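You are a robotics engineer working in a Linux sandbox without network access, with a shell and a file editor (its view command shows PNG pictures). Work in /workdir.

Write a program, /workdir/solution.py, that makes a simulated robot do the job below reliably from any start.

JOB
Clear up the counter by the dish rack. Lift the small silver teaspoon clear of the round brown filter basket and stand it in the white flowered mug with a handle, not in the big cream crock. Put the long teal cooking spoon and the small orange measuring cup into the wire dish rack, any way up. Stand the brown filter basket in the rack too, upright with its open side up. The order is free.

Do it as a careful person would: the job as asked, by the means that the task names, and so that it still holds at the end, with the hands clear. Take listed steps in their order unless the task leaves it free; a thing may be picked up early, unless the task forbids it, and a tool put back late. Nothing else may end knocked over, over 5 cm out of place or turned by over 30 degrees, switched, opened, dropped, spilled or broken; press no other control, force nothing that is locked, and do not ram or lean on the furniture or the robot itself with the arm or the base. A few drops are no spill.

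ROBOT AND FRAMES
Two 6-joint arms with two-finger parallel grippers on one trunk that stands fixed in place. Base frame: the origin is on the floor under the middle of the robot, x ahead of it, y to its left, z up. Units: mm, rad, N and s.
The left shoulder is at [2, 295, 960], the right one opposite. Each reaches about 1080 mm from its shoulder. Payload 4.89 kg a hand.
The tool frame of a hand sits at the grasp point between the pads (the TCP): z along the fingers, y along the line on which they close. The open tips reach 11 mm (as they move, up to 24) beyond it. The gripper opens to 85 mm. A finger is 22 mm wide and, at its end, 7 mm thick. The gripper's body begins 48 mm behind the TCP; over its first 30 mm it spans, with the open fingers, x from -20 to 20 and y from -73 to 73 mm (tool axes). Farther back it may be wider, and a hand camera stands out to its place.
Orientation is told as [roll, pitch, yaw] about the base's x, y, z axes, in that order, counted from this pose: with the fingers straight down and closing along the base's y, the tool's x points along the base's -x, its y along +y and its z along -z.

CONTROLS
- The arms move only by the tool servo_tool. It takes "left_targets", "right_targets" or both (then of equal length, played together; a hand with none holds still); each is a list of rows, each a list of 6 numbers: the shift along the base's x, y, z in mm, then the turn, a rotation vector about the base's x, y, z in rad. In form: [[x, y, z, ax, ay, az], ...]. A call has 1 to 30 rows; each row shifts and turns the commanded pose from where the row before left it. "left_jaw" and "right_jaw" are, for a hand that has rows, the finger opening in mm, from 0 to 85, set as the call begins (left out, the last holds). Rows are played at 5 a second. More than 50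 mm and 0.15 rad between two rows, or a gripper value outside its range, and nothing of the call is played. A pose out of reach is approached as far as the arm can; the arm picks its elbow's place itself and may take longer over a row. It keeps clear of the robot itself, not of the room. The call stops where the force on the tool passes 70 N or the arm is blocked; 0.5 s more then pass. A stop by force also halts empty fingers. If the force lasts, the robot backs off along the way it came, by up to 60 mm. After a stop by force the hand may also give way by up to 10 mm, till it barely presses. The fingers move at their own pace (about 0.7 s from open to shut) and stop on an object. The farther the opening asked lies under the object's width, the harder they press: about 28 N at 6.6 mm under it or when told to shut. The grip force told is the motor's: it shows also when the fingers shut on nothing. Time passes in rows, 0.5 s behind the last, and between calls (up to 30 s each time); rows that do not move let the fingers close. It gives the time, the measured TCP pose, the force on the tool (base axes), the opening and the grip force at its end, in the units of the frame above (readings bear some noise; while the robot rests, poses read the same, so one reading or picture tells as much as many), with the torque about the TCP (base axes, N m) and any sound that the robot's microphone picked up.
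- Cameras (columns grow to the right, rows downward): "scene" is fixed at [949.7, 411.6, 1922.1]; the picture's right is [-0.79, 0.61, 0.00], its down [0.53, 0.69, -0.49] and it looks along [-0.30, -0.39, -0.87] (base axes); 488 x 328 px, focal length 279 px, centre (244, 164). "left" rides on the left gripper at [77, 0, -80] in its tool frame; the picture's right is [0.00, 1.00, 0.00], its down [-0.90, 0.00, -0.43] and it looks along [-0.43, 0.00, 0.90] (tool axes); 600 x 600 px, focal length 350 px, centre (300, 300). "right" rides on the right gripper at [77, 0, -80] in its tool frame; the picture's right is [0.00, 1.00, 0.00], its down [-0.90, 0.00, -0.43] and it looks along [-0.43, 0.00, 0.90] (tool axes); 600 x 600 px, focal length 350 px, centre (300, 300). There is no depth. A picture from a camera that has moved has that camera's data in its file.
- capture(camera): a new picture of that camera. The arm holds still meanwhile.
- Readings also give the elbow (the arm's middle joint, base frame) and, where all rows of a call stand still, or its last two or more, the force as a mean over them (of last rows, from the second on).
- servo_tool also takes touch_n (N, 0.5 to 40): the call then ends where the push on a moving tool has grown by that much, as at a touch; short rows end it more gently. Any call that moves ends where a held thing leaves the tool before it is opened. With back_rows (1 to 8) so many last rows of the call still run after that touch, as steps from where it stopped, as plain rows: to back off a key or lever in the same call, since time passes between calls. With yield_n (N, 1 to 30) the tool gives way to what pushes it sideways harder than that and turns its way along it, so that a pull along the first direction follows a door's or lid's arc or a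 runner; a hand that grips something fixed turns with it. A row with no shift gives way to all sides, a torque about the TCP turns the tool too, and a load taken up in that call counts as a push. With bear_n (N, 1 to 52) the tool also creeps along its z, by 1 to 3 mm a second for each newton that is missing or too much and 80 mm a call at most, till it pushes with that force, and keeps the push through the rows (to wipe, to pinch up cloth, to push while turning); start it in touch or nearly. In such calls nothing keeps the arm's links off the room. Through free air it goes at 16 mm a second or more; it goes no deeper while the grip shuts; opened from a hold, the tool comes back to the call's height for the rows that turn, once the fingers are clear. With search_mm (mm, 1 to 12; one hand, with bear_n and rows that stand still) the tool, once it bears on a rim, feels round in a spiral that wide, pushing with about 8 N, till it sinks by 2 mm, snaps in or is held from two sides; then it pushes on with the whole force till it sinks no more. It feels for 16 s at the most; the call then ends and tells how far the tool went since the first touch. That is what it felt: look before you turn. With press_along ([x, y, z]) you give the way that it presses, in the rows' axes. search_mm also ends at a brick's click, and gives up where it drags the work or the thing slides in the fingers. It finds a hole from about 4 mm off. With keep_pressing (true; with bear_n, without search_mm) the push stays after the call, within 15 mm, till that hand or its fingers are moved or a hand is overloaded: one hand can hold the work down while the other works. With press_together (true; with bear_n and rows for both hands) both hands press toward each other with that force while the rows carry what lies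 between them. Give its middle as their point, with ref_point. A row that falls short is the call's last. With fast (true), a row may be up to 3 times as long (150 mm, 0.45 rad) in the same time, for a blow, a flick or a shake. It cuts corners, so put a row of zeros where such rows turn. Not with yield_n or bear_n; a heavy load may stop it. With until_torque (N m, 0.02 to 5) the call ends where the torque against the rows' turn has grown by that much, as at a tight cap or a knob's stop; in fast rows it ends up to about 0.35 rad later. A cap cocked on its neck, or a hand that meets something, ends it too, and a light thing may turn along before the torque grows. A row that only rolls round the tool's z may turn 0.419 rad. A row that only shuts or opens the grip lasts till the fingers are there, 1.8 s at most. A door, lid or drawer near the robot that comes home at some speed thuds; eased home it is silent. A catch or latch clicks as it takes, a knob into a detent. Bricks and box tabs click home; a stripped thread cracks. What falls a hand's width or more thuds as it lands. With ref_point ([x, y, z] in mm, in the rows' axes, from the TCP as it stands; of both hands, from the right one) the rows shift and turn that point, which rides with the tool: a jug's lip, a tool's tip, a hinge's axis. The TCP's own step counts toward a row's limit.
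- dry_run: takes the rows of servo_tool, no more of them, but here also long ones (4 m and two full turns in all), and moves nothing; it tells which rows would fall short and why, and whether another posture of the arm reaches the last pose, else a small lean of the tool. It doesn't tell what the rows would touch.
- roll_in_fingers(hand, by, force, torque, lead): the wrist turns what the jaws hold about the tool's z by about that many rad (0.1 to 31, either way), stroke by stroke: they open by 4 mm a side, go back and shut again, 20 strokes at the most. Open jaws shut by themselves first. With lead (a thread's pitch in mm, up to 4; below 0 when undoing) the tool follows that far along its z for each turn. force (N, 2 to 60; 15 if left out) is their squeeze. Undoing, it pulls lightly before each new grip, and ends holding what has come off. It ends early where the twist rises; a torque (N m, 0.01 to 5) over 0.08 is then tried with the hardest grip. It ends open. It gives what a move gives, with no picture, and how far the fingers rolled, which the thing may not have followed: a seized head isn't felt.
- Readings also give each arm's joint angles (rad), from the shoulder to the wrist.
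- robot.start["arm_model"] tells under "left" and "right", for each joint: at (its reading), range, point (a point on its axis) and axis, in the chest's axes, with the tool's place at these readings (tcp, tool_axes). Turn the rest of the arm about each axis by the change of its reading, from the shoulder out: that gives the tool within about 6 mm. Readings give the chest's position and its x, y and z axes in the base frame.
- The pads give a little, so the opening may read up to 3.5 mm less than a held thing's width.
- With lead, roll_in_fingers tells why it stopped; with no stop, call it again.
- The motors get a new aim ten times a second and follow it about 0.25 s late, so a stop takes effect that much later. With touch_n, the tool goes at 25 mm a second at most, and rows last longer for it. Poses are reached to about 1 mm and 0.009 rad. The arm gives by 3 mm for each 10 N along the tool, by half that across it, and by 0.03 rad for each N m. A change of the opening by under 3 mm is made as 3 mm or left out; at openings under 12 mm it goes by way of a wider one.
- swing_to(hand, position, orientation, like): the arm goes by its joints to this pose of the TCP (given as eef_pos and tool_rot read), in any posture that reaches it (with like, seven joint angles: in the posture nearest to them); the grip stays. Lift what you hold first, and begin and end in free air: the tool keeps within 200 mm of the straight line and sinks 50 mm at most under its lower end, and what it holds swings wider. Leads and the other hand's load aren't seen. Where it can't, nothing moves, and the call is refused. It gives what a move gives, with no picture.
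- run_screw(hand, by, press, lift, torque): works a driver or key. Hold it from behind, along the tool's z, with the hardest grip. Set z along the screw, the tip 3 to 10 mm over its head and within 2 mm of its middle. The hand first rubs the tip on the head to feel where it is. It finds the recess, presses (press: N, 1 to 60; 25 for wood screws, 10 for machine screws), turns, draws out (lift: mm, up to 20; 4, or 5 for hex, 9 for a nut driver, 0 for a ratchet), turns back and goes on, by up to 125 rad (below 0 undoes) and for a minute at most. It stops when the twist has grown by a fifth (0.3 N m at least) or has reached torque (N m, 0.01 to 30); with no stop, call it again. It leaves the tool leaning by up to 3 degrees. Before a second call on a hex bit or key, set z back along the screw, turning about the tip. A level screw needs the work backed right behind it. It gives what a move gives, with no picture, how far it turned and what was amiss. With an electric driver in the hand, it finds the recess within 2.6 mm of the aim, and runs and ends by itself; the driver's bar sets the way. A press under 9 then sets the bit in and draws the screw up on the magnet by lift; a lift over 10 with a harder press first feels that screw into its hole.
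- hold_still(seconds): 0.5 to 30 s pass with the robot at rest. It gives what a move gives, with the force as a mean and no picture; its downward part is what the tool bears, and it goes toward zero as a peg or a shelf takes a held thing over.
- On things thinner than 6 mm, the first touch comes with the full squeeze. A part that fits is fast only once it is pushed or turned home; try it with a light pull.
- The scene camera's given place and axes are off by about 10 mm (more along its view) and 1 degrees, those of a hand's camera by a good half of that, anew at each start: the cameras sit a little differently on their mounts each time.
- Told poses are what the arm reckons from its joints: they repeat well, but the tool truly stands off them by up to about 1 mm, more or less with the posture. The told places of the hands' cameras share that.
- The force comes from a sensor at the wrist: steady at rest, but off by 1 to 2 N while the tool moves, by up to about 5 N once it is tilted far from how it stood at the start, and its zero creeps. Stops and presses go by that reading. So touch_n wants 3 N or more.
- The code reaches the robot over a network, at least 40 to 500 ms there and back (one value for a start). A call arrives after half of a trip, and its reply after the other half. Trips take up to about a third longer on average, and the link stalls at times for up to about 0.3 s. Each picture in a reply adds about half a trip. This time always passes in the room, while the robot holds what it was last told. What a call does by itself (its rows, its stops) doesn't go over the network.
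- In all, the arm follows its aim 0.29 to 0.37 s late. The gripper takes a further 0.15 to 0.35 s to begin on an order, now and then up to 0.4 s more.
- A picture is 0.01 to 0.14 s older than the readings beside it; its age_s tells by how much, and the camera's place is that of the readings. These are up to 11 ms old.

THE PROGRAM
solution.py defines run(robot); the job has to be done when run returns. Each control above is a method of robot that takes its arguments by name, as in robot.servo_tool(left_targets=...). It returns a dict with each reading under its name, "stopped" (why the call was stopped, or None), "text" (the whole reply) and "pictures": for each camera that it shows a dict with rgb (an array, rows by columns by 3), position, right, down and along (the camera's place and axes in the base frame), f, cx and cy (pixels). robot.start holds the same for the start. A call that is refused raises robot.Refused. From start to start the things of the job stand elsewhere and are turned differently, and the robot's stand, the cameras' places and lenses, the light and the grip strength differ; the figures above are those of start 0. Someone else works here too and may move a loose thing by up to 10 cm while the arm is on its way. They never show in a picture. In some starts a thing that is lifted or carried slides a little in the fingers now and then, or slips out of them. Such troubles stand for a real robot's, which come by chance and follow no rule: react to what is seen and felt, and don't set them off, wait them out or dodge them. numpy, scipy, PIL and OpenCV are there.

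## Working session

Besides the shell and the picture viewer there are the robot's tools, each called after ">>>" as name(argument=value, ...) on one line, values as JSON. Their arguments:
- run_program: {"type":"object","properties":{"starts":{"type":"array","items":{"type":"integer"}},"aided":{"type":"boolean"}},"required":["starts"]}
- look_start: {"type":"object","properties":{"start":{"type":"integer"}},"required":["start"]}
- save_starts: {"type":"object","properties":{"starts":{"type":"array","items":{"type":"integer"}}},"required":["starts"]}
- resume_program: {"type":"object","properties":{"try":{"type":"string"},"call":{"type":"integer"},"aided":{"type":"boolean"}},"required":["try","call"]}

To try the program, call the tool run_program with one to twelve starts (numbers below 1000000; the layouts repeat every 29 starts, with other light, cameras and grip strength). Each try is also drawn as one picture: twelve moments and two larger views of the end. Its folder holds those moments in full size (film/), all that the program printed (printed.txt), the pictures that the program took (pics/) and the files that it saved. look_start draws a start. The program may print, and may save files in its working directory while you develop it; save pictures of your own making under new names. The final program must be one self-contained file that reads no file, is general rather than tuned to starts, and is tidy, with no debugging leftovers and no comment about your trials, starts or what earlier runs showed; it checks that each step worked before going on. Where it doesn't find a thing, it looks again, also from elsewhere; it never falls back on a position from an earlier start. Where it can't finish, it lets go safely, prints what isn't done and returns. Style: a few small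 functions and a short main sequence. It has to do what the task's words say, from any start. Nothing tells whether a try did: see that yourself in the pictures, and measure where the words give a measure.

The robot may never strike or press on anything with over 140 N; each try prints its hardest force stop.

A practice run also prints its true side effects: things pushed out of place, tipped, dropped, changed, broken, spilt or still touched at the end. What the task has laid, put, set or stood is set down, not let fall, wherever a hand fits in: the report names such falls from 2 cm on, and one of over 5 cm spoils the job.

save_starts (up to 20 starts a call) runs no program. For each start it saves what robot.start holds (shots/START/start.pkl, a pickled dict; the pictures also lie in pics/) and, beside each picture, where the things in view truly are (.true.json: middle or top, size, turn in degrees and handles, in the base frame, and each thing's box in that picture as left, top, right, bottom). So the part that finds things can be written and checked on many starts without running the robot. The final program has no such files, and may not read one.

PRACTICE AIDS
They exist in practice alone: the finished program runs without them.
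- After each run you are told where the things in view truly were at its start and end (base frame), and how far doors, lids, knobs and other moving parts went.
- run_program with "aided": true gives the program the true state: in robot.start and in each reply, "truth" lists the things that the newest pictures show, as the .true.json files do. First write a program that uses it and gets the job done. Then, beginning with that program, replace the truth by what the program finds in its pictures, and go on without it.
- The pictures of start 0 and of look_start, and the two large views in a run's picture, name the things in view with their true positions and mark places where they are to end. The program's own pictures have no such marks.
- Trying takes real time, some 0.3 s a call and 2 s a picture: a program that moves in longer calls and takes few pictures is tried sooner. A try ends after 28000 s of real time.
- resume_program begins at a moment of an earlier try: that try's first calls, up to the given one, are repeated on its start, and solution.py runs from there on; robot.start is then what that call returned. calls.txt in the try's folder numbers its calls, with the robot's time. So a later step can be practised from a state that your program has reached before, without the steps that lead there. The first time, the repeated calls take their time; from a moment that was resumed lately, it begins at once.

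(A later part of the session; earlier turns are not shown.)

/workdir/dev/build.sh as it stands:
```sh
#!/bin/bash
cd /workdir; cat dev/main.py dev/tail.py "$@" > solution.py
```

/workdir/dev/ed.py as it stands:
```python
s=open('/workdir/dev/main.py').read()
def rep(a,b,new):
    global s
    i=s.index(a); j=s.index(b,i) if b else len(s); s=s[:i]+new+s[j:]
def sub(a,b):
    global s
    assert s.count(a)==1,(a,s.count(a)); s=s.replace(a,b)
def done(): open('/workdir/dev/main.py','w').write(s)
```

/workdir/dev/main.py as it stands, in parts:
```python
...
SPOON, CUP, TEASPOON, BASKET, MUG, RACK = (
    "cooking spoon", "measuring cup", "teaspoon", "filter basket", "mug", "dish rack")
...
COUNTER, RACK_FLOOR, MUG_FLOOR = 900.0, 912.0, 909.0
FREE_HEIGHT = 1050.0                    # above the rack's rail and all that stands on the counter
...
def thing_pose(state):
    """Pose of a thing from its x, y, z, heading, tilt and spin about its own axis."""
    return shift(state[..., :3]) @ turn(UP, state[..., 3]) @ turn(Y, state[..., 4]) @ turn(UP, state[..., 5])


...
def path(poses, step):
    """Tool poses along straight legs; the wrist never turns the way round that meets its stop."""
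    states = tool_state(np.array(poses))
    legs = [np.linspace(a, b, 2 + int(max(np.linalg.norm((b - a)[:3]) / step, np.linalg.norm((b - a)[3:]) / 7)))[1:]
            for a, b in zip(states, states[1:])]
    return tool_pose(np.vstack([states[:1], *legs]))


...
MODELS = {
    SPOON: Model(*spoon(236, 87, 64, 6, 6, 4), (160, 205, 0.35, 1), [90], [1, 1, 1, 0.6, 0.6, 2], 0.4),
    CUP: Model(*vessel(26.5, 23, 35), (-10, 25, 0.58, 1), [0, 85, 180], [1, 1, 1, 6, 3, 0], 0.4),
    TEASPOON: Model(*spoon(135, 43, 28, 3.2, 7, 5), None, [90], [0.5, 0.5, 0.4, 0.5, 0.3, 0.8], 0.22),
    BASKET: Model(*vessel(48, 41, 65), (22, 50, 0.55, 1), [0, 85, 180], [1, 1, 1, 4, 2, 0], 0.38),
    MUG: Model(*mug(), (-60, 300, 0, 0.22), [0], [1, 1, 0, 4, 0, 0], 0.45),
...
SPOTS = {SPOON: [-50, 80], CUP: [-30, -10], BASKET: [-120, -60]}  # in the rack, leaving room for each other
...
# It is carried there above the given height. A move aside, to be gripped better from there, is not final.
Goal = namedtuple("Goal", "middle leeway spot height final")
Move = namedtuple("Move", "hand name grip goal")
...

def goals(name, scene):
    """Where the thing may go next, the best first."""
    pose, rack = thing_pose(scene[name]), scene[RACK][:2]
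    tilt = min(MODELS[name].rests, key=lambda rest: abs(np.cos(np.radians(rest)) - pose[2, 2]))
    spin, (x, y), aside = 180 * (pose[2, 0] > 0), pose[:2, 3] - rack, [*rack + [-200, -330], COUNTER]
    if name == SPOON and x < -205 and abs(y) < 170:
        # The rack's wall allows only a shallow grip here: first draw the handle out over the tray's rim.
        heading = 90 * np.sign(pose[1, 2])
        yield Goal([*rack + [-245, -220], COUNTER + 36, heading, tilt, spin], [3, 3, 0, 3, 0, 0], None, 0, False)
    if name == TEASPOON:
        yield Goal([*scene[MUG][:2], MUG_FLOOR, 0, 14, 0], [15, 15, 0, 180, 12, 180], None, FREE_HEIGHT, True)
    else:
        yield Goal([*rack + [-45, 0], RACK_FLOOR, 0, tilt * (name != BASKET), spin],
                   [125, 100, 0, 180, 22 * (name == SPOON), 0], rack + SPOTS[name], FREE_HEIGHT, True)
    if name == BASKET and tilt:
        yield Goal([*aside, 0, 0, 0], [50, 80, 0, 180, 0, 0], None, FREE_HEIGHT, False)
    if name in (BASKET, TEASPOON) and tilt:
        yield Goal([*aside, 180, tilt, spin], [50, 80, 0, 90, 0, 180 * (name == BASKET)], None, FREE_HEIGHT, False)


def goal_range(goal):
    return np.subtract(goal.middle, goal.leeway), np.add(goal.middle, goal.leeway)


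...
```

```bash
cd /workdir; cat > /tmp/e.py <<'E'
import sys; sys.path.insert(0,'/workdir/dev')
import ed; from ed import *
rep("def goals(name, scene):","def goal_range",'''def goals(name, scene):
    """Where the thing may go next, the best first."""
    pose, rack = thing_pose(scene[name]), scene[RACK][:2]
    tilt = min(MODELS[name].rests, key=lambda rest: abs(np.cos(np.radians(rest)) - pose[2, 2]))
    spin, (x, y), aside = 180 * (pose[2, 0] > 0), pose[:2, 3] - rack, [*rack + [-200, -330], COUNTER]
    if name == TEASPOON:
        yield Goal([*scene[MUG][:2], MUG_FLOOR, 0, 14, 0], [15, 15, 0, 180, 12, 180], final=True)
        yield Goal([*aside, 135, tilt, spin], [50, 80, 0, 45, 0, 0])
        return
    if name == SPOON and x < -205 and abs(y) < 170:
        # The rack's wall allows only a shallow grip here: first draw the handle out over the tray's rim.
        heading = 90 * np.sign(pose[1, 2])
        yield Goal([*rack + [-245, -220], COUNTER + 36, heading, tilt, spin], [3, 3, 0, 3, 0, 0], height=0)
    yield Goal([*rack + [-45, 0], RACK_FLOOR, 0, 0 if name == BASKET else tilt, spin],
               [125, 100, 0, 180, 22 * (name == SPOON), 0], rack + SPOTS[name], final=True)
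    if name == BASKET and tilt:
        yield Goal([*aside, 0, 0, 0], [50, 80, 0, 180, 0, 0])
        yield Goal([*aside, 180, tilt, 0], [50, 80, 0, 45, 0, 180])  # facing the robot, it can't roll off the counter


''')
sub('''Goal = namedtuple("Goal", "middle leeway spot height final")''','''Goal = namedtuple("Goal", "middle leeway spot height final", defaults=(None, FREE_HEIGHT, False))''')
done()
E
python3 /tmp/e.py; dev/build.sh; cp dev/main.py dev/main_v5.py; python3 dev/sim.py 3 2>&1 | grep -v Gimbal | sed 's/  */ /g'
```

```text
3 [0. 0.]
 measurin r FINAL 76 [ 668. -204. 928. -7. -33. -12.] [909. 120. 940. 19. -27. 35.] [0. 0.] [ 0. 10. 0. 7.] 9
 cooking l aside 21 [692. 82. 921. 1. -18. -87.] [ 698. -102. 946. 1. -18. -87.] [0. 0.] [ 0. 9. 0. 11.] 9
 cooking l FINAL 21 [ 702. -102. 927. -0. 1. 93.] [880. 203. 923. 1. -0. -7.] [0. 0.] [ 0. 19. 0. 0.] 8
 teaspoon r FINAL 26 [858. -77. 978. -7. -9. 89.] [ 782. -341. 1036. -15. -63. -11.] [0. 0.] [ 0. 12. 0. 0.] 11
 filter b r FINAL 30 [ 836. -102. 960. 9. -14. 32.] [807. 115. 972. 7. -15. 25.] [0. 0.] [0. 0. 0. 0.] 8
```

>>> run_program(starts=[116,117,118,119,120,121,122,123,124,125,126,127], aided=true)

```text
start 116: the simulator could not run this start; take another

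start 117: the program ran to its end; ended at 592 s after 194 calls; force stops 0; side effects: none; picture: runs/023_start117/film.png
truly, at the start (base frame, mm): teaspoon middle [810.0, -141.0, 969.0], turned 180.0 degrees; mug middle [726.0, -380.0, 948.0], turned 46.0 degrees; cooking spoon middle [645.0, 97.0, 911.0], turned -177.0 degrees; dish rack top [855.0, 135.0, 911.0], turned 180.0 degrees; coffee filter basket middle [810.0, -140.0, 933.0], turned 180.0 degrees; quarter cup measure middle [674.0, -138.0, 918.0], turned 81.0 degrees
truly, at the end (base frame, mm): mug middle [726.0, -380.0, 948.0], turned 46.0 degrees; cooking spoon middle [859.0, 207.0, 919.0], turned -83.0 degrees; dish rack top [855.0, 135.0, 911.0], turned 180.0 degrees; coffee filter basket middle [774.0, 78.0, 945.0], turned 164.0 degrees; quarter cup measure middle [862.0, 123.0, 930.0], turned 109.0 degrees; glass cupboard left door middle [838.0, -326.0, 1459.0], turned to 0.0 degrees (shut 0.0, open 95.0); peppercorns jar middle [615.0, -620.0, 943.0], turned -150.0 degrees
truly, parts that move: glass cupboard left door turns from 0 (shut) to 95 (open) degrees: 0 at the start, 0 to 0 on the way, 0 at the end
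done

start 118: the simulator could not run this start; take another

start 119: the simulator could not run this start; take another

start 120: the simulator could not run this start; take another

start 121: the program did not end by itself; ended at 183 s after 68 calls; force stops 0; side effects: none; picture: runs/023_start121/film.png
truly, at the start (base frame, mm): teaspoon middle [860.0, -92.0, 969.0], turned 180.0 degrees; mug middle [820.0, -292.0, 948.0], turned 156.0 degrees; cooking spoon middle [695.0, 147.0, 911.0], turned -177.0 degrees; dish rack top [905.0, 185.0, 911.0], turned 180.0 degrees; coffee filter basket middle [860.0, -90.0, 933.0], turned 180.0 degrees; quarter cup measure middle [696.0, -287.0, 918.0], turned -127.0 degrees
truly, at the end (base frame, mm): teaspoon middle [860.0, -92.0, 969.0], turned 180.0 degrees; mug middle [820.0, -292.0, 948.0], turned 156.0 degrees; cooking spoon middle [695.0, 147.0, 911.0], turned -177.0 degrees; dish rack top [905.0, 185.0, 911.0], turned 180.0 degrees; coffee filter basket middle [860.0, -90.0, 933.0], turned 180.0 degrees; quarter cup measure middle [902.0, 173.0, 930.0], turned -71.0 degrees; peppercorns jar middle [665.0, -570.0, 943.0], turned -150.0 degrees
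truly, parts that move: glass cupboard left door turns from 0 (shut) to 95 (open) degrees: 0 at the start, 0 to 0 on the way, 0 at the end

start 122: the simulator could not run this start; take another

start 123: the program ran to its end; ended at 705 s after 194 calls; force stops 0; side effects: none; picture: runs/023_start123/film.png
truly, at the start (base frame, mm): teaspoon middle [860.0, -142.0, 969.0], turned 180.0 degrees; mug middle [748.0, -425.0, 948.0], turned 171.0 degrees; cooking spoon middle [695.0, 97.0, 911.0], turned -177.0 degrees; dish rack top [905.0, 135.0, 911.0], turned 180.0 degrees; coffee filter basket middle [860.0, -140.0, 933.0], turned 180.0 degrees; quarter cup measure middle [737.0, -239.0, 918.0], turned 96.0 degrees
truly, at the end (base frame, mm): mug middle [748.0, -425.0, 948.0], turned 171.0 degrees; cooking spoon middle [894.0, 207.0, 919.0], turned -86.0 degrees; dish rack top [905.0, 135.0, 911.0], turned 180.0 degrees; coffee filter basket middle [824.0, 78.0, 945.0], turned 154.0 degrees; quarter cup measure middle [915.0, 129.0, 930.0], turned 84.0 degrees
truly, parts that move: glass cupboard left door turns from 0 (shut) to 95 (open) degrees: 0 at the start, 0 to 0 on the way, 0 at the end
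done

start 124: the simulator could not run this start; take another

start 125: the program did not end by itself; ended at 66 s after 40 calls; force stops 0; side effects: none; picture: runs/023_start125/film.png
truly, at the start (base frame, mm): teaspoon middle [910.0, -191.0, 969.0], turned 180.0 degrees; mug middle [890.0, -414.0, 948.0], turned 107.0 degrees; cooking spoon middle [745.0, 47.0, 911.0], turned -177.0 degrees; dish rack top [955.0, 85.0, 911.0], turned 180.0 degrees; coffee filter basket middle [910.0, -190.0, 933.0], turned 180.0 degrees; quarter cup measure middle [719.0, -271.0, 918.0], turned 127.0 degrees
truly, at the end (base frame, mm): teaspoon middle [910.0, -191.0, 969.0], turned 180.0 degrees; mug middle [890.0, -414.0, 948.0], turned 107.0 degrees; cooking spoon middle [745.0, 47.0, 911.0], turned -177.0 degrees; dish rack top [955.0, 85.0, 911.0], turned 180.0 degrees; coffee filter basket middle [910.0, -190.0, 933.0], turned 180.0 degrees; quarter cup measure middle [719.0, -271.0, 918.0], turned 127.0 degrees
truly, parts that move: glass cupboard left door turns from 0 (shut) to 95 (open) degrees: 0 at the start, 0 to 0 on the way, 0 at the end

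start 126: the simulator could not run this start; take another

start 127: the program did not end by itself; ended at 194 s after 69 calls; force stops 0; side effects: none; picture: runs/023_start127/film.png
truly, at the start (base frame, mm): teaspoon middle [910.0, -142.0, 969.0], turned 180.0 degrees; mug middle [768.0, -423.0, 948.0], turned -156.0 degrees; cooking spoon middle [745.0, 97.0, 911.0], turned -177.0 degrees; dish rack top [955.0, 135.0, 911.0], turned 180.0 degrees; coffee filter basket middle [910.0, -140.0, 933.0], turned 180.0 degrees; quarter cup measure middle [847.0, -260.0, 918.0], turned 110.0 degrees
truly, at the end (base frame, mm): teaspoon middle [910.0, -142.0, 969.0], turned 180.0 degrees; mug middle [768.0, -423.0, 948.0], turned -156.0 degrees; cooking spoon middle [745.0, 97.0, 911.0], turned -177.0 degrees; dish rack top [955.0, 135.0, 911.0], turned 180.0 degrees; coffee filter basket middle [910.0, -140.0, 933.0], turned 180.0 degrees; quarter cup measure middle [954.0, 124.0, 930.0], turned 160.0 degrees
truly, parts that move: glass cupboard left door turns from 0 (shut) to 95 (open) degrees: 0 at the start, 0 to 0 on the way, 0 at the end
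```

```bash
cd /workdir; wc -l dev/main.py; sed -n 1,330p dev/main.py
```

```text
871 dev/main.py
"""Clear the counter: teaspoon into the mug; cooking spoon, cup and filter basket into the dish rack.

The hand cameras are calibrated from a few views, and shape models are fitted to their pictures.
Grips and places are chosen for clearance and reach, and things are set down by touch.
Lengths are in mm and angles in degrees; poses are 4 x 4 matrices in the base frame.
"""
import itertools
from collections import namedtuple

import cv2
import numpy as np
from scipy.optimize import least_squares
from scipy.spatial import cKDTree
from scipy.spatial.transform import Rotation

SPOON, CUP, TEASPOON, BASKET, MUG, RACK = (
    "cooking spoon", "measuring cup", "teaspoon", "filter basket", "mug", "dish rack")
JOB = (CUP, SPOON, TEASPOON, BASKET)
TRIES = 8

COUNTER, RACK_FLOOR, MUG_FLOOR = 900.0, 912.0, 909.0
FREE_HEIGHT = 1050.0                    # above the rack's rail and all that stands on the counter
COUNTER_EDGE = -325.0                   # from the middle of the rack
NEAR = 45.0                             # the last stretch to a thing or a place is straight and slow
CAMERA = np.array([77.0, 0.0, -80.0])   # in the tool frame
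CLEAR_ROWS = 345                        # the fingers hide the picture below this row
IMPOSSIBLE = 100.0                      # strain of a pose that collides or is out of reach
X, Y, UP = np.eye(3)

# Boxes to keep clear of (lowest and highest corner), from the middle of the rack's foot.
BOXES = np.array([
    [[-204, -148, 0], [-197, 148, 121]], [[-204, -148, 0], [204, -141, 121]],       # rack walls
    [[-204, 141, 0], [204, 148, 121]], [[-204, -148, 0], [204, -124, 24]],
    [[-204, 124, 0], [204, 148, 24]], [[98, -125, 0], [260, 125, 230]],             # pan
    [[-295, -182, 0], [-287, 182, 16]], [[-295, -182, 0], [235, -174, 16]],         # drain tray's rim
    [[-67, -1200, 251], [400, -236, 900]], [[-100, -1200, 400], [0, -236, 500]],    # cupboard, knobs
    [[-45, -236, 410], [400, -160, 700]], [[15, -650, 0], [400, -260, 50]],         # shelf, baking tray
    [[-325, -1200, 0], [400, -668, 155]],                                           # crock's corner
], float)

# Where the cameras survey the rack and the counter from, and what they aim at, in the same frame.
SURVEY = {"left": ([[-300, 140, 350], [-260, 30, 350], [-350, -100, 350]], [-135, -10, 20]),
          "right": ([[-350, -290, 350], [-290, -450, 390], [-330, -600, 350]], [-175, -430, 30])}

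rng = np.random.default_rng(0)


class Trouble(Exception):
    """A step did not work."""


# ---------------------------------------------------------------- geometry

def unit(v):
    return v / np.maximum(np.linalg.norm(v, axis=-1, keepdims=True), 1e-9)


def shift(offset):
    offset = np.asarray(offset, float)
    pose = np.tile(np.eye(4), offset.shape[:-1] + (1, 1))
    pose[..., :3, 3] = offset
    return pose


def turn(axis, degrees):
    vector = np.radians(degrees)[..., None] * axis
    pose = shift(0 * vector)
    pose[..., :3, :3] = Rotation.from_rotvec(vector.reshape(-1, 3)).as_matrix().reshape(pose[..., :3, :3].shape)
    return pose


def carry(pose, points):
    return points @ np.swapaxes(pose[..., :3, :3], -1, -2) + pose[..., None, :3, 3]


def thing_pose(state):
    """Pose of a thing from its x, y, z, heading, tilt and spin about its own axis."""
    return shift(state[..., :3]) @ turn(UP, state[..., 3]) @ turn(Y, state[..., 4]) @ turn(UP, state[..., 5])


def tool_pose(state):
    """Pose of a tool from its x, y, z, lean about x and y, and yaw; all zero points straight down."""
    return shift(state[..., :3]) @ turn(state[..., 3:] * [1, 1, 0], 1.0) @ turn(UP, state[..., 5]) @ turn(Y, 180.0)


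def tool_state(pose):
    axis = unit(np.cross(-UP, pose[..., :3, 2]))
    lean = np.degrees(np.arccos(np.clip(-pose[..., 2, 2], -1, 1)))
    level = turn(axis, -lean) @ pose
    yaw = np.degrees(np.arctan2(-level[..., 0, 1], level[..., 1, 1]))
    return np.concatenate([pose[..., :3, 3], axis[..., :2] * lean[..., None], yaw[..., None]], -1)


def path(poses, step):
    """Tool poses along straight legs; the wrist never turns the way round that meets its stop."""
    states = tool_state(np.array(poses))
    legs = [np.linspace(a, b, 2 + int(max(np.linalg.norm((b - a)[:3]) / step, np.linalg.norm((b - a)[3:]) / 7)))[1:]
            for a, b in zip(states, states[1:])]
    return tool_pose(np.vstack([states[:1], *legs]))


def aim(eye, target):
    """Tool pose that has the camera at eye and the target in the clear part of its picture."""
    way = unit(target - eye)
    lean = turn(unit(np.cross(-UP, way)), np.degrees(np.arccos(-way[2])))
    return shift(eye) @ lean @ turn(Y, 189.0) @ shift(-CAMERA)


def climb(score, states, steps, spread, finest, brood=40):
    """Improve states side by side by ever smaller random steps; gives the better ones, the best first."""
    while spread > finest:
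        shape = (len(states), brood, len(steps))
        tries = states[:, None] + spread * steps * rng.normal(size=shape) * rng.random(shape) ** 2
        tries[:, 0] = states
        scores = score(tries.reshape(-1, len(steps))).reshape(shape[:2])
        keep = np.argsort(-scores.max(axis=1))[:max(6, int(0.9 * len(states)))]
        states, spread = tries[keep, scores.argmax(axis=1)[keep]], 0.88 * spread
    return states


def best_few(score, states, count):
    scores = np.concatenate([score(part) for part in np.array_split(states, 1 + len(states) // 5000)])
    return states[np.argsort(-scores)[:count]]


# ---------------------------------------------------------------- models (z is a thing's axis)

def dashes(corners, step):
    """Middles and directions of short pieces of a polyline."""
    far = np.r_[0, np.cumsum(np.linalg.norm(np.diff(corners, axis=0), axis=1))]
    at = np.linspace(0, far[-1], 2 + int(far[-1] / step))
    dots = np.stack([np.interp(at, far, c) for c in np.transpose(corners)], 1)
    return np.stack([(dots[1:] + dots[:-1]) / 2, unit(np.diff(dots, axis=0))], 1)


def arc(radius, z, step, start=-180, end=180):
    angle = np.radians(np.linspace(start, end, 60))
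    return dashes(np.c_[radius * np.cos(angle), radius * np.sin(angle), np.full(60, z)], step)


def shell(top, foot, height):
    """Points on the wall of a round, open thing."""
    parts = np.linspace(0, 1, int(height / 4))
    return np.vstack([arc(foot + (top - foot) * part - 1, (part - 0.5) * height, 4) for part in parts])[:, 0]


def vessel(top, foot, height):
    """Outlines of a round, open thing as seen from +x, from above and from below; and its skin."""
    z, step = height / 2, top / 6
    sides = [dashes([[top / 9, side * top, z], [foot / 9, side * foot, -z]], step) for side in (-0.99, 0.99)]
    above = [*sides, arc(top, z, step), arc(top - 3, z, 2 * step), arc(foot, -z, step, -80, 80)]
    below = [*sides, arc(top, z, step, -100, 100), arc(foot, -z, step)]
    floor = [arc(radius, -z, 4)[:, 0] for radius in np.arange(2, foot - 2, 4)]
    return [np.vstack(above), np.vstack(below)], np.vstack([*floor, shell(top, foot, height)])


def spoon(length, bowl, breadth, neck, end, rise):
    """Outline and skin of a spoon; read backwards, the outline is its own mirror image."""
    top, throat, angle = length / 2, bowl - length / 2, np.linspace(0, np.pi, 30)
    dish = np.c_[0 * angle + rise, breadth / 2 * np.sin(angle), throat - bowl / 2 * (1 - np.cos(angle))]
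    half = np.vstack([dashes([[0, 0, top], [0, end, top], [0, neck, throat]], length / 40), dashes(dish, length / 30)])
    half = np.repeat(half, 1 + 2 * (np.abs(half[:, 0, 2]) > 0.93 * top), axis=0)  # the ends tell it from a long bar
    outline = np.vstack([half, half[::-1] * [1, -1, 1]])
    return [outline], np.vstack([outline[:, 0] * [1, part, 1] for part in (0.9, 0.4)])


def mug():
    handle = np.array([[38, 0, 32], [66, 0, 32], [74, 0, 15], [72, 0, -10], [58, 0, -26], [38, 0, -28]])
    sides = np.vstack([dashes(handle + 6 * side * Y, 7) for side in (-1, 1)])
    outline = np.vstack([arc(39.5, 47.5, 8), arc(36.5, 47.5, 10), arc(36, -47.5, 12), sides])
    return [outline], np.vstack([shell(39.5, 36, 95), sides[:, 0]])


def rack():
    side = np.array([[200, 145, 0], [-175, 145, 0], [-193, 138, 0], [-200, 120, 0]])
    rail = np.vstack([side, side[::-1] * [1, -1, 1]])
    wires = [dashes([[x, -110, 12], [x, 110, 12]], 45) for x in range(-168, 60, 30)]
    tray = dashes([[-100, 184, 15], [-289, 184, 15], [-289, -184, 15], [-100, -184, 15]], 25)
    outline = np.vstack([dashes(rail + 118 * UP, 14), dashes(rail + 68 * UP, 20), *wires, tray])
    return [outline], outline[:, 0]


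# colour: ranges of hue and saturation; rests: tilts at which it lies still;
# steps: how freely a fit changes each part of its state; seen: the match from which it counts as found
Model = namedtuple("Model", "outlines skin colour rests steps seen")
MODELS = {
    SPOON: Model(*spoon(236, 87, 64, 6, 6, 4), (160, 205, 0.35, 1), [90], [1, 1, 1, 0.6, 0.6, 2], 0.4),
    CUP: Model(*vessel(26.5, 23, 35), (-10, 25, 0.58, 1), [0, 85, 180], [1, 1, 1, 6, 3, 0], 0.4),
    TEASPOON: Model(*spoon(135, 43, 28, 3.2, 7, 5), None, [90], [0.5, 0.5, 0.4, 0.5, 0.3, 0.8], 0.22),
    BASKET: Model(*vessel(48, 41, 65), (22, 50, 0.55, 1), [0, 85, 180], [1, 1, 1, 4, 2, 0], 0.38),
    MUG: Model(*mug(), (-60, 300, 0, 0.22), [0], [1, 1, 0, 4, 0, 0], 0.45),
    RACK: Model(*rack(), None, [0], [1, 1, 0, 0.3, 0, 0], 0.25),
}

# The pads meet the thing at place, depth beyond the TCP. They close across its axis or, twisted, along it.
# jaw: the opening to come with; widths: between which a good hold reads
Grip = namedtuple("Grip", "place twist depth jaw widths")
GRIPS = {
    SPOON: [Grip([0, 0, -15], 0, 11, 21, (8, 17))],
    CUP: [Grip([0, 0, 0], 0, 13, 76, (40, 58))],
    TEASPOON: [Grip([0, 0, 63], 0, 12, 26, (9, 17)), Grip([0, 0, -46], 0, 12, 42, (22, 32))],
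    BASKET: [Grip([0, 45, 27], 0, 0, 30, (1, 14)), Grip([0, 30, 0], -90, 8, 85, (56, 70))],
}
SPOTS = {SPOON: [-50, 80], CUP: [-30, -10], BASKET: [-120, -60]}  # in the rack, leaving room for each other

# A thing may be set down in any state within leeway of middle (whose z is the floor), best near spot.
# It is carried there above the given height. A move aside, to be gripped better from there, is not final.
Goal = namedtuple("Goal", "middle leeway spot height final", defaults=(None, FREE_HEIGHT, False))
Move = namedtuple("Move", "hand name grip goal")


# ---------------------------------------------------------------- seeing

class View:
    """A hand camera's picture, corrected for the error of the camera's mount."""

    def __init__(self, picture, mount):
        axes = Rotation.from_matrix(np.c_[picture["right"], picture["down"], picture["along"]])
        self.eye = picture["position"] + axes.apply(mount[:3])
        self.axes = (axes * Rotation.from_rotvec(mount[3:], degrees=True)).as_matrix()
        self.focal, self.centre = picture["f"], complex(picture["cx"] - 0.5, picture["cy"] - 0.5)
        self.rgb = picture["rgb"][:CLEAR_ROWS]
        self.layers = {}

    def pixels(self, points):
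        """Where points show, as column + 1j * row."""
        p = (points - np.float32(self.eye)) @ np.float32(self.axes)
        return self.centre + self.focal * (p[..., 0] + 1j * p[..., 1]) / np.maximum(p[..., 2], 1)

    def rays(self, pixels):
        p = (pixels - self.centre) / self.focal
        return unit(np.c_[p.real, p.imag, np.ones(len(p))] @ self.axes.T)

    def sample(self, colour, blur, pixels):
        """The map of a colour (None: of edges) at these pixels; the last channel is 1 inside the picture."""
        if (colour, blur) not in self.layers:
            image = cv2.GaussianBlur(np.float32(self.rgb) / 255, (0, 0), 0.8)
            layer = np.dstack([colour_map(image, colour) if colour else edge_map(image), np.ones(image.shape[:2])])
            self.layers[colour, blur] = cv2.GaussianBlur(np.float32(layer), (0, 0), blur)
        return cv2.remap(self.layers[colour, blur], np.float32(pixels.real), np.float32(pixels.imag), cv2.INTER_LINEAR)


def edge_map(image):
    """Strength and doubled direction of the edges."""
    slope = cv2.Sobel(image, -1, 1, 0, scale=1 / 8) + 1j * cv2.Sobel(image, -1, 0, 1, scale=1 / 8)
    square = (slope ** 2).mean(axis=2)
    square /= np.abs(square) + 0.02 ** 2
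    return np.dstack([square.real, square.imag])


def colour_map(image, colour):
    hue, saturation, value = cv2.split(cv2.cvtColor(image, cv2.COLOR_RGB2HSV))
    inside = ((hue - colour[0]) % 360 <= colour[1] - colour[0]) & (saturation >= colour[2]) & (saturation <= colour[3])
    return np.where(value < 0.15, 0.3, inside)


def some(points, count):
    return np.float32(points[np.linspace(0, len(points) - 1, count).round().astype(int)])


def outline_from(eye, name, poses, count):
    """Points of the thing's outline as it shows to an eye, and points a little further along it."""
    outline, *below = (some(outline, count) for outline in MODELS[name].outlines)
    if below:
        x, y, z = np.einsum("ni,nij->jn", eye - poses[:, :3, 3], poses[:, :3, :3])
        poses = poses @ np.float32(turn(UP, np.degrees(np.arctan2(y, x))))
        outline = np.where(z[:, None, None, None] > 0, outline, below[0])
    return carry(poses, outline[..., 0, :]), carry(poses, outline.sum(axis=-2))


def match(name, poses, views, blur=1.0, count=120):
    """How well the pictures show the thing's outline and colour at each pose, from 0 to 1."""
    model, poses = MODELS[name], np.float32(poses)
    body = carry(poses, some(model.skin, count))
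    edges = colours = 0
    for view in views:
        points, ahead = outline_from(view.eye, name, poses, count)
        at = view.pixels(points)
        way = np.exp(2j * np.angle(view.pixels(ahead) - at))
        edge = view.sample(None, blur, at)
        along, weight = -edge[..., 0] * way.real - edge[..., 1] * way.imag, 1
        if name == TEASPOON:  # it is thin and has no colour: both sides must show, and near, square views count most
            sight, along = poses[:, :3, 3] - view.eye, np.minimum(along, along[:, ::-1])
            weight = 650 * np.abs(np.sum(sight * poses[:, :3, 0], -1)) / np.sum(sight ** 2, -1)
        edges += weight * np.stack([along, edge[..., 2]]).mean(axis=2)
        if model.colour:
            colours += view.sample(model.colour, blur, view.pixels(body)).mean(axis=1).T
    parts = [edges, colours] if model.colour else [edges]
    return np.prod([np.maximum(total, 0) / np.maximum(seen, min(2, 0.5 * len(views)))
                    for total, seen in parts], axis=0) ** (1 / len(parts))


def fit(name, states, views):
    """The state in the range of those given that the pictures show best, and its match."""
    def score(blur, count):
        return lambda tries: match(name, thing_pose(np.clip(tries, low, high)), views, blur, count)
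    steps, coarse = np.array(MODELS[name].steps), 1.5 if name == TEASPOON else 3.0
    margin = steps * [10, 10, 10, 10, 10, 0]
    low, high = states.min(axis=0) - margin, states.max(axis=0) + margin
    states = best_few(score(coarse, 120), best_few(score(coarse + 1, 28), states, 1000), 60)
    states = climb(score(coarse, 40), states, steps, 8 * coarse, 3)
    state = np.clip(climb(score(1.0, 120), np.clip(states, low, high), steps, 8, 0.5)[0], low, high)
    return state, match(name, thing_pose(state[None]), views)[0]


def lowest(name, states):
    """How far the thing reaches below its middle."""
    return -(thing_pose(states)[..., 2, :3] @ MODELS[name].skin[::7].T).min(axis=-1)


def scatter(name, places, floors):
    """States of the thing at these places, turned at random, resting on one of the floors."""
    count, tilts = len(places), [*MODELS[name].rests] * 12 + [*range(0, 180, 15)] * (name not in (MUG, TEASPOON))
    states = np.c_[places, rng.choice(floors, count), rng.uniform(-180, 180, count),
                   rng.choice(tilts, count), np.full(count, 180)]
    states[:, 2] += lowest(name, states)
    return states


def leaning(middle, radius, floor, rim, count=15000):
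    """States of the teaspoon with its tip on the floor of a vessel and its handle on the rim."""
    ring = unit(rng.normal(size=(2, count, 2)))
    tip = np.c_[middle[:2] + (radius - 6) * np.sqrt(rng.random((count, 1))) * ring[0], np.full(count, floor)]
    x, y, z = unit(np.c_[middle[:2] + radius * ring[1], np.full(count, rim)] - tip).T
    return np.c_[tip + 67.5 * np.c_[x, y, z], np.degrees([np.arctan2(y, x), np.arccos(z)]).T,
                 rng.choice([0, 180], count) + rng.normal(0, 10, count)]


def haunts(name, scene):
    """States in which the thing may be, the likelier first, and how much of it shows in them."""
```

```bash
cd /workdir; sed -n 330,620p dev/main.py
```

```text
    """States in which the thing may be, the likelier first, and how much of it shows in them."""
    def over(low, high, count, *floors):
        return scatter(name, scene[RACK][:2] + rng.uniform(low, high, (count, 2)), floors)
    if name == MUG:
        yield over([-310, -700], [40, -200], 20000, COUNTER), 1
    elif name != TEASPOON:
        yield over([-320, -680], [100, 180], 20000, COUNTER, RACK_FLOOR, RACK_FLOOR + 50), 1
    else:
        if MUG in scene:
            yield leaning(scene[MUG], 34, MUG_FLOOR, COUNTER + 95), 0.7
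        if BASKET in scene:
            basket = scene[BASKET]
            yield scatter(name, basket[:2] + rng.uniform(-16, 16, (15000, 2)), [basket[2] + 32.5]), 1
            yield leaning(basket, 43, basket[2] - 28, basket[2] + 32), 1
        yield over([-285, -660], [-15, -200], 250000, COUNTER), 0.65


def find(name, scene, views):
    """The thing's state, or None if the pictures don't show it."""
    best, surest = None, 1
    for states, shows in haunts(name, scene):
        state, score = fit(name, states, views)
        if name != TEASPOON:  # a round thing's place is found before its turn
            turned = scatter(name, state[:2] + rng.normal(0, 3, (2000, 2)), [state[2] - lowest(name, state)])
            state, score = fit(name, np.vstack([state, turned]), views)
        if score / (shows * MODELS[name].seen) > surest:
            best, surest = state, score / (shows * MODELS[name].seen)
        if surest > 1.3:
            break
    return best


def feature_pairs(pictures):
    """Pixels of the same features in every two pictures."""
    sift = cv2.SIFT_create(contrastThreshold=0.02, enable_precise_upscale=True)
    free = np.zeros(pictures[0]["rgb"].shape[:2], np.uint8)
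    free[:CLEAR_ROWS] = free[:520, 215:390] = 1  # the room also shows between the open fingers
    features = [sift.detectAndCompute(p["rgb"], free) for p in pictures]
    pairs = []
    for (i, (keys, looks)), (j, (other_keys, other_looks)) in itertools.combinations(enumerate(features), 2):
        if min(len(keys), len(other_keys)) > 10:
            same = [a for a, b in cv2.BFMatcher().knnMatch(looks, other_looks, k=2) if a.distance < 0.7 * b.distance]
            pairs.append((i, j, np.array([complex(*keys[m.queryIdx].pt) for m in same]),
                          np.array([complex(*other_keys[m.trainIdx].pt) for m in same])))
    return [pair for pair in pairs if len(pair[2]) > 10]


def fit_mount(pictures):
    """The shift and turn of a camera that make its rays to common features meet, and how many meet."""
    def misses(mount):
        views, out = [View(p, mount) for p in pictures], [mount * usual ** -1 / 10]
        for i, j, first, second in pairs:
            line, a, b = unit(views[j].eye - views[i].eye), views[i].rays(first), views[j].rays(second)
            across = np.linalg.norm(np.c_[np.cross(line, a), np.cross(line, b)], axis=1)
            out.append(views[i].focal * (np.cross(a, b) @ line) / across)
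        return np.concatenate(out)
    pairs, usual, mount = feature_pairs(pictures), np.repeat([6, 0.5], 3), np.zeros(6)
    for pixels in (4, 1, 0.4):
        mount = least_squares(misses, mount, loss="cauchy", f_scale=pixels, x_scale=usual).x
    return mount, np.sum(np.abs(misses(mount)) < 0.5)


# ---------------------------------------------------------------- planning

def hand_balls(jaw):
    """Balls that cover a hand, in the tool frame: x, y, z, radius and how close each may come to things."""
    half, tip = jaw / 2, 24.4 - 13.4 * (jaw / 85) ** 2.5
    links = [(half + 17, tip - 47), (0.3 * jaw + 36, -46 - 0.18 * jaw), (0.11 * jaw + 54, -68 - 0.22 * jaw)]
    pads = [(x, side * (half + r), tip - back, r, 3) for side in (-1, 1) for x in (-7.5, 0, 7.5)
            for back, r in ((3.5, 3.5), (13, 3.5), (26, 4))]
    fingers = [(x, side * y, z, 11, 2.5) for side in (-1, 1) for x in (-9, 9) for y, z in links]
    body = [(0, 22, -75, 22, 1), (0, -22, -75, 22, 1), (84, 0, -100, 22, 1), (-40, 0, -102, 26, 1)]
    return np.array(pads + fingers + body + [(0, 0, -back, 42, 1) for back in range(125, 300, 34)])


def arm_posture(hand, poses):
    """Points along the wrist and forearm, and how much reach, roll or bend of the wrist is left, for tool poses."""
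    wrist = poses[..., :3, 3] - 242 * poses[..., :3, 2]
    x, y = np.moveaxis((wrist - hand.base)[..., :2], -1, 0)
    heading = np.arctan2(y, x) + hand.sign * np.arcsin(134 / np.maximum(np.hypot(x, y), 134))
    ahead = np.stack([np.cos(heading), np.sin(heading), 0 * x], -1)
    across = np.cross(UP, ahead)
    link = unit(np.cross(across, poses[..., :3, 2]))
    knuckle = wrist + 100 * link
    far, high = np.sum((knuckle - hand.base) * ahead, -1), (knuckle - hand.base)[..., 2]
    span = np.hypot(far, high)
    rise = np.arctan2(high, far) + np.arccos(np.clip((425 ** 2 + span ** 2 - 392 ** 2) / (850 * span), -1, 1))
    elbow = hand.base + 425 * (np.cos(rise)[..., None] * ahead + np.sin(rise)[..., None] * UP)
    end = knuckle + 127 * hand.sign * across
    points = [(wrist + knuckle) / 2, knuckle + 20 * link, (knuckle + end) / 2]
    points += [end + part * (elbow - end) for part in np.linspace(0, 0.75, 6)]
    roll = np.degrees(np.arccos(np.clip(np.sum(link * poses[..., :3, 0], -1), -1, 1)))
    bend = np.degrees(np.arccos(np.abs(np.sum(across * poses[..., :3, 2], -1)).clip(0, 1)))
    return np.stack(points, -2), np.min([1.5 * (814 - span), 168 - roll, bend - 20], axis=0)


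class Room:
    """What a hand has to keep clear of: the fixed boxes and the things of a scene."""

    def __init__(self, scene, without=None, height=FREE_HEIGHT):
        self.height = height
        skins = [carry(thing_pose(scene[name]), MODELS[name].skin) for name in scene if name not in (RACK, without)]
        self.things = cKDTree(np.vstack([np.zeros((1, 3)), *skins]))
        self.to_rack = np.linalg.inv(thing_pose(scene[RACK]))

    def distance(self, points):
        flat = points.reshape(-1, 3)
        x, y, z = np.float32(carry(self.to_rack, flat).T)
        least = self.things.query(flat, distance_upper_bound=65)[0] ** 2
        for low, high in np.float32(BOXES):
            least = np.minimum(least, sum((c - np.clip(c, a, b)) ** 2 for c, a, b in zip((x, y, z), low, high)))
        return np.sqrt(least).reshape(points.shape[:-1])

    def strain(self, hand, poses, jaw, load=None):
        """0 where all is clear, in easy reach and the load (points in the tool frame) is well over the counter."""
        balls, (arm, spare) = hand_balls(jaw), arm_posture(hand, poses)
        centres = carry(poses, balls[:, :3])
        above = centres[..., 2] - COUNTER + 18 * (balls[:, 3] < 5)  # the pads may go down till they touch
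        gaps = [((np.minimum(self.distance(centres), above) - balls[:, 3]) * balls[:, 4]).min(axis=-1),
                self.distance(arm).min(axis=-1) - 45, arm[..., 2].min(axis=-1) - COUNTER - 75, spare]
        if load is not None:  # it may start or end in touch with something, so it never rules a pose out
            inward = carry(self.to_rack @ poses, load)[..., 0].mean(axis=-1) - COUNTER_EDGE
            gaps += [0.8 * self.distance(carry(poses, load)).min(axis=-1) + 0.1, np.maximum(0.2 * inward, 0.1)]
        return IMPOSSIBLE * (np.clip(1 - np.array(gaps) / 16, 0, None) ** 2).max(axis=0)


def load_of(name, grasps):
    """Points of a held thing in the tool frame; a grasp is the tool's pose in the thing's frame."""
    return carry(np.linalg.inv(grasps), some(MODELS[name].skin, 70))


def grasps_of(grip, choices):
    """Grasps from their spin about the thing's axis, pitch about the closing line and the camera's side."""
    spin, pitch, side = choices.T
    return (turn(UP, spin) @ shift(grip.place) @ turn(X, float(grip.twist)) @ turn(Y, 180 + pitch)
            @ turn(UP, 180.0 * (side > 0)) @ shift(-grip.depth * UP))


def goals(name, scene):
    """Where the thing may go next, the best first."""
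    pose, rack = thing_pose(scene[name]), scene[RACK][:2]
    tilt = min(MODELS[name].rests, key=lambda rest: abs(np.cos(np.radians(rest)) - pose[2, 2]))
    spin, (x, y), aside = 180 * (pose[2, 0] > 0), pose[:2, 3] - rack, [*rack + [-200, -330], COUNTER]
    if name == TEASPOON:
        yield Goal([*scene[MUG][:2], MUG_FLOOR, 0, 14, 0], [15, 15, 0, 180, 12, 180], final=True)
        yield Goal([*aside, 135, tilt, spin], [50, 80, 0, 45, 0, 0])
        return
    if name == SPOON and x < -205 and abs(y) < 170:
        # The rack's wall allows only a shallow grip here: first draw the handle out over the tray's rim.
        heading = 90 * np.sign(pose[1, 2])
        yield Goal([*rack + [-245, -220], COUNTER + 36, heading, tilt, spin], [3, 3, 0, 3, 0, 0], height=0)
    yield Goal([*rack + [-45, 0], RACK_FLOOR, 0, 0 if name == BASKET else tilt, spin],
               [125, 100, 0, 180, 22 * (name == SPOON), 0], rack + SPOTS[name], final=True)
    if name == BASKET and tilt:
        yield Goal([*aside, 0, 0, 0], [50, 80, 0, 180, 0, 0])
        yield Goal([*aside, 180, tilt, 0], [50, 80, 0, 45, 0, 180])  # facing the robot, it can't roll off the counter


def goal_range(goal):
    return np.subtract(goal.middle, goal.leeway), np.add(goal.middle, goal.leeway)


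def goal_poses(name, states):
    return shift(lowest(name, states)[:, None] * UP) @ thing_pose(states)


def stance_cost(hand, room, poses, jaw, load=None):
    """Strain of standing at the poses and of rising from them, and a little for leaning and turning."""
    state = tool_state(poses)
    rising = sum(room.strain(hand, shift(step) @ poses, jaw) for step in ([0, 0, NEAR + 10], [-15, 0, 110]))
    return (room.strain(hand, poses, jaw, load) + 0.3 * rising
            + 0.15 * np.hypot(state[:, 3], state[:, 4]) + 0.4 * np.maximum(state[:, 4], 0) + (state[:, 5] / 60) ** 4)


def hold_cost(name, poses, choices):
    """How unsure the hold is: a lean keeps the pads high on a rod; a flat handle rolls unless met squarely."""
    if name == TEASPOON:
        return 0.15 * (90 - np.abs(choices[:, 0] % 180 - 90)) ** 2
    lean = np.degrees(np.arccos(np.clip(-poses[:, 2, 2], -1, 1)))
    return (lean + 0.7 * np.abs(np.abs(choices[:, 1]) - 90)) * (name == SPOON)


def place_cost(move, room, grasps, states):
    poses, load = goal_poses(move.name, states) @ grasps, load_of(move.name, grasps)
    cost = stance_cost(move.hand, room, poses, move.grip.jaw, load)
    if move.goal.spot is not None:
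        cost += np.abs(carry(poses, load)[..., :2] - move.goal.spot).max(axis=1) @ [0.4, 0.6]
        cost += 2.5 * np.abs(states[:, 4] - move.goal.middle[4])
    return cost


def cheapest(cost, low, high, seeds=None):
    """The choice between low and high that costs least, and that cost."""
    def score(choices):
        return -cost(np.clip(choices, low, high))
    seeds = best_few(score, rng.uniform(low, high, (3000, len(low))) if seeds is None else seeds, 40)
    best = np.clip(climb(score, seeds, (high - low) / 100, 30, 0.7, brood=24)[0], low, high)
    return best, cost(best[None])[0]


def plan_grasp(move, scene):
    """The grasp with which the thing can best be both taken and set down, and its cost."""
    def pick_cost(choices):
        poses = thing_pose(scene[name]) @ grasps_of(grip, choices)
        coming = sum(full.strain(hand, poses @ shift(-back * UP), grip.jaw) for back in (0, 25))
        return stance_cost(hand, rest, poses, grip.jaw) + 0.6 * coming + hold_cost(name, poses, choices)

    def cost(choices):
        return pick_cost(choices[:, :3]) + place_cost(move, rest, grasps_of(grip, choices[:, :3]), choices[:, 3:])
    hand, name, grip, goal = move
    full, rest = Room(scene), Room(scene, name, goal.height)
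    low, high = (np.r_[360 * side, 150 * side, side, end] for side, end in zip((-1, 1), goal_range(goal)))
    seeds = rng.uniform(low, high, (6000, 9))
    seeds[:, :3] = rng.choice(best_few(lambda choices: -pick_cost(choices), seeds[:, :3], 400), len(seeds))
    if goal.spot is not None:
        seeds[::2, 3:5] = goal.spot + rng.normal(0, 15, (len(seeds) // 2, 2))
    best, total = cheapest(cost, low, high, seeds)
    grasp = grasps_of(grip, best[None, :3])[0]
    start, end = thing_pose(scene[name]) @ grasp, goal_poses(name, best[None, 3:])[0] @ grasp
    try:
        way_out(hand, full, start, grip.jaw)
        for pose in start, end:
            way_out(hand, rest, pose, grip.jaw, load_of(name, grasp))
    except Trouble:
        total = np.inf
    return grasp, total


def plan_move(hands, name, scene):
    """The move to the first goal that isn't too hard, by the nearer hand if that is easy; and its grasp."""
    on_left, plans = scene[name][1] > scene[RACK][1] - (300 if name == SPOON else 170), []
    for goal in goals(name, scene):
        for grip, hand in itertools.product(GRIPS[name], hands if on_left else hands[::-1]):
            move = Move(hand, name, grip, goal)
            plans.append((move, *plan_grasp(move, scene)))
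            if plans[-1][2] < (70 if goal.spot is None else 115):
                break
        move, grasp, cost = min(plans, key=lambda plan: plan[2])
        if cost < 140:
            break
    if cost > 2 * IMPOSSIBLE:
        raise Trouble("no hand can get at it")
    return move, grasp


def plan_place(move, room, grasp):
    """The tool pose at which the held thing rests at its goal."""
    best, cost = cheapest(lambda states: place_cost(move, room, grasp, states), *goal_range(move.goal))
    if cost > 2 * IMPOSSIBLE:
        raise Trouble("there is no room to set it down")
    return goal_poses(move.name, best[None])[0] @ grasp


def easiest(hand, room, routes, jaw, load, limit=IMPOSSIBLE):
    """The route with the least strain; its first pose, where the hand may be in touch, doesn't count."""
    strains = [room.strain(hand, path(route, 12)[1:], jaw, load) for route in routes]
    best = np.argmin([strain.max() + 0.05 * np.sum(strain + 3) for strain in strains])
    if strains[best].max() > limit:
        raise Trouble("there is no free way")
    return routes[best]


def way_out(hand, room, pose, jaw, load=None, limit=IMPOSSIBLE):
    """Poses from a tight place into free air: straight up (if empty, or back along the tool), then aslant."""
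    if load is None:
        bottom = carry(pose, hand_balls(jaw)[:, :3])[:, 2].min()
    else:  # it may swing down in the fingers
        bottom = pose[2, 3] - np.linalg.norm(load, axis=1).max() + 10
    rise, outward = max(room.height - bottom, NEAR), unit(np.cross(pose[:3, 3] - hand.base, UP))
    legs = [min(straight, rise) * UP for straight in (NEAR, 75, 105, 150)] + [-NEAR * pose[:3, 2]] * (load is None)
    tops = [tool_pose(tool_state(pose) + [-back, 0, rise, *lean * outward[:2], 0])
            for back, lean in ((0, 0), (20, 0), (55, 0), (110, 0), (0, 18), (40, 25))]
    routes = [[pose, shift(NEAR * unit(leg)) @ pose, shift(leg) @ pose, top] for leg in legs for top in tops]
    return easiest(hand, room, routes, jaw, load, limit)


# ---------------------------------------------------------------- acting

class Hand:
    def __init__(self, robot, side):
        self.robot, self.side, self.sign = robot, side, 1 if side == "left" else -1
        self.reading = robot.start
        self.base = np.add(robot.start["chest position"], [60, 420 * self.sign, 0])
        self.park = tool_pose(np.array([480, 310 * self.sign, 1230, 0, -10, 0.0]))
        self.mount = np.zeros(6)
        self.load = None  # points of the held thing in the tool frame
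        self.trail = []   # poses passed since it was taken

    @property
    def pose(self):
        pose = shift(self.reading[f"{self.side}_eef_pos"])
```

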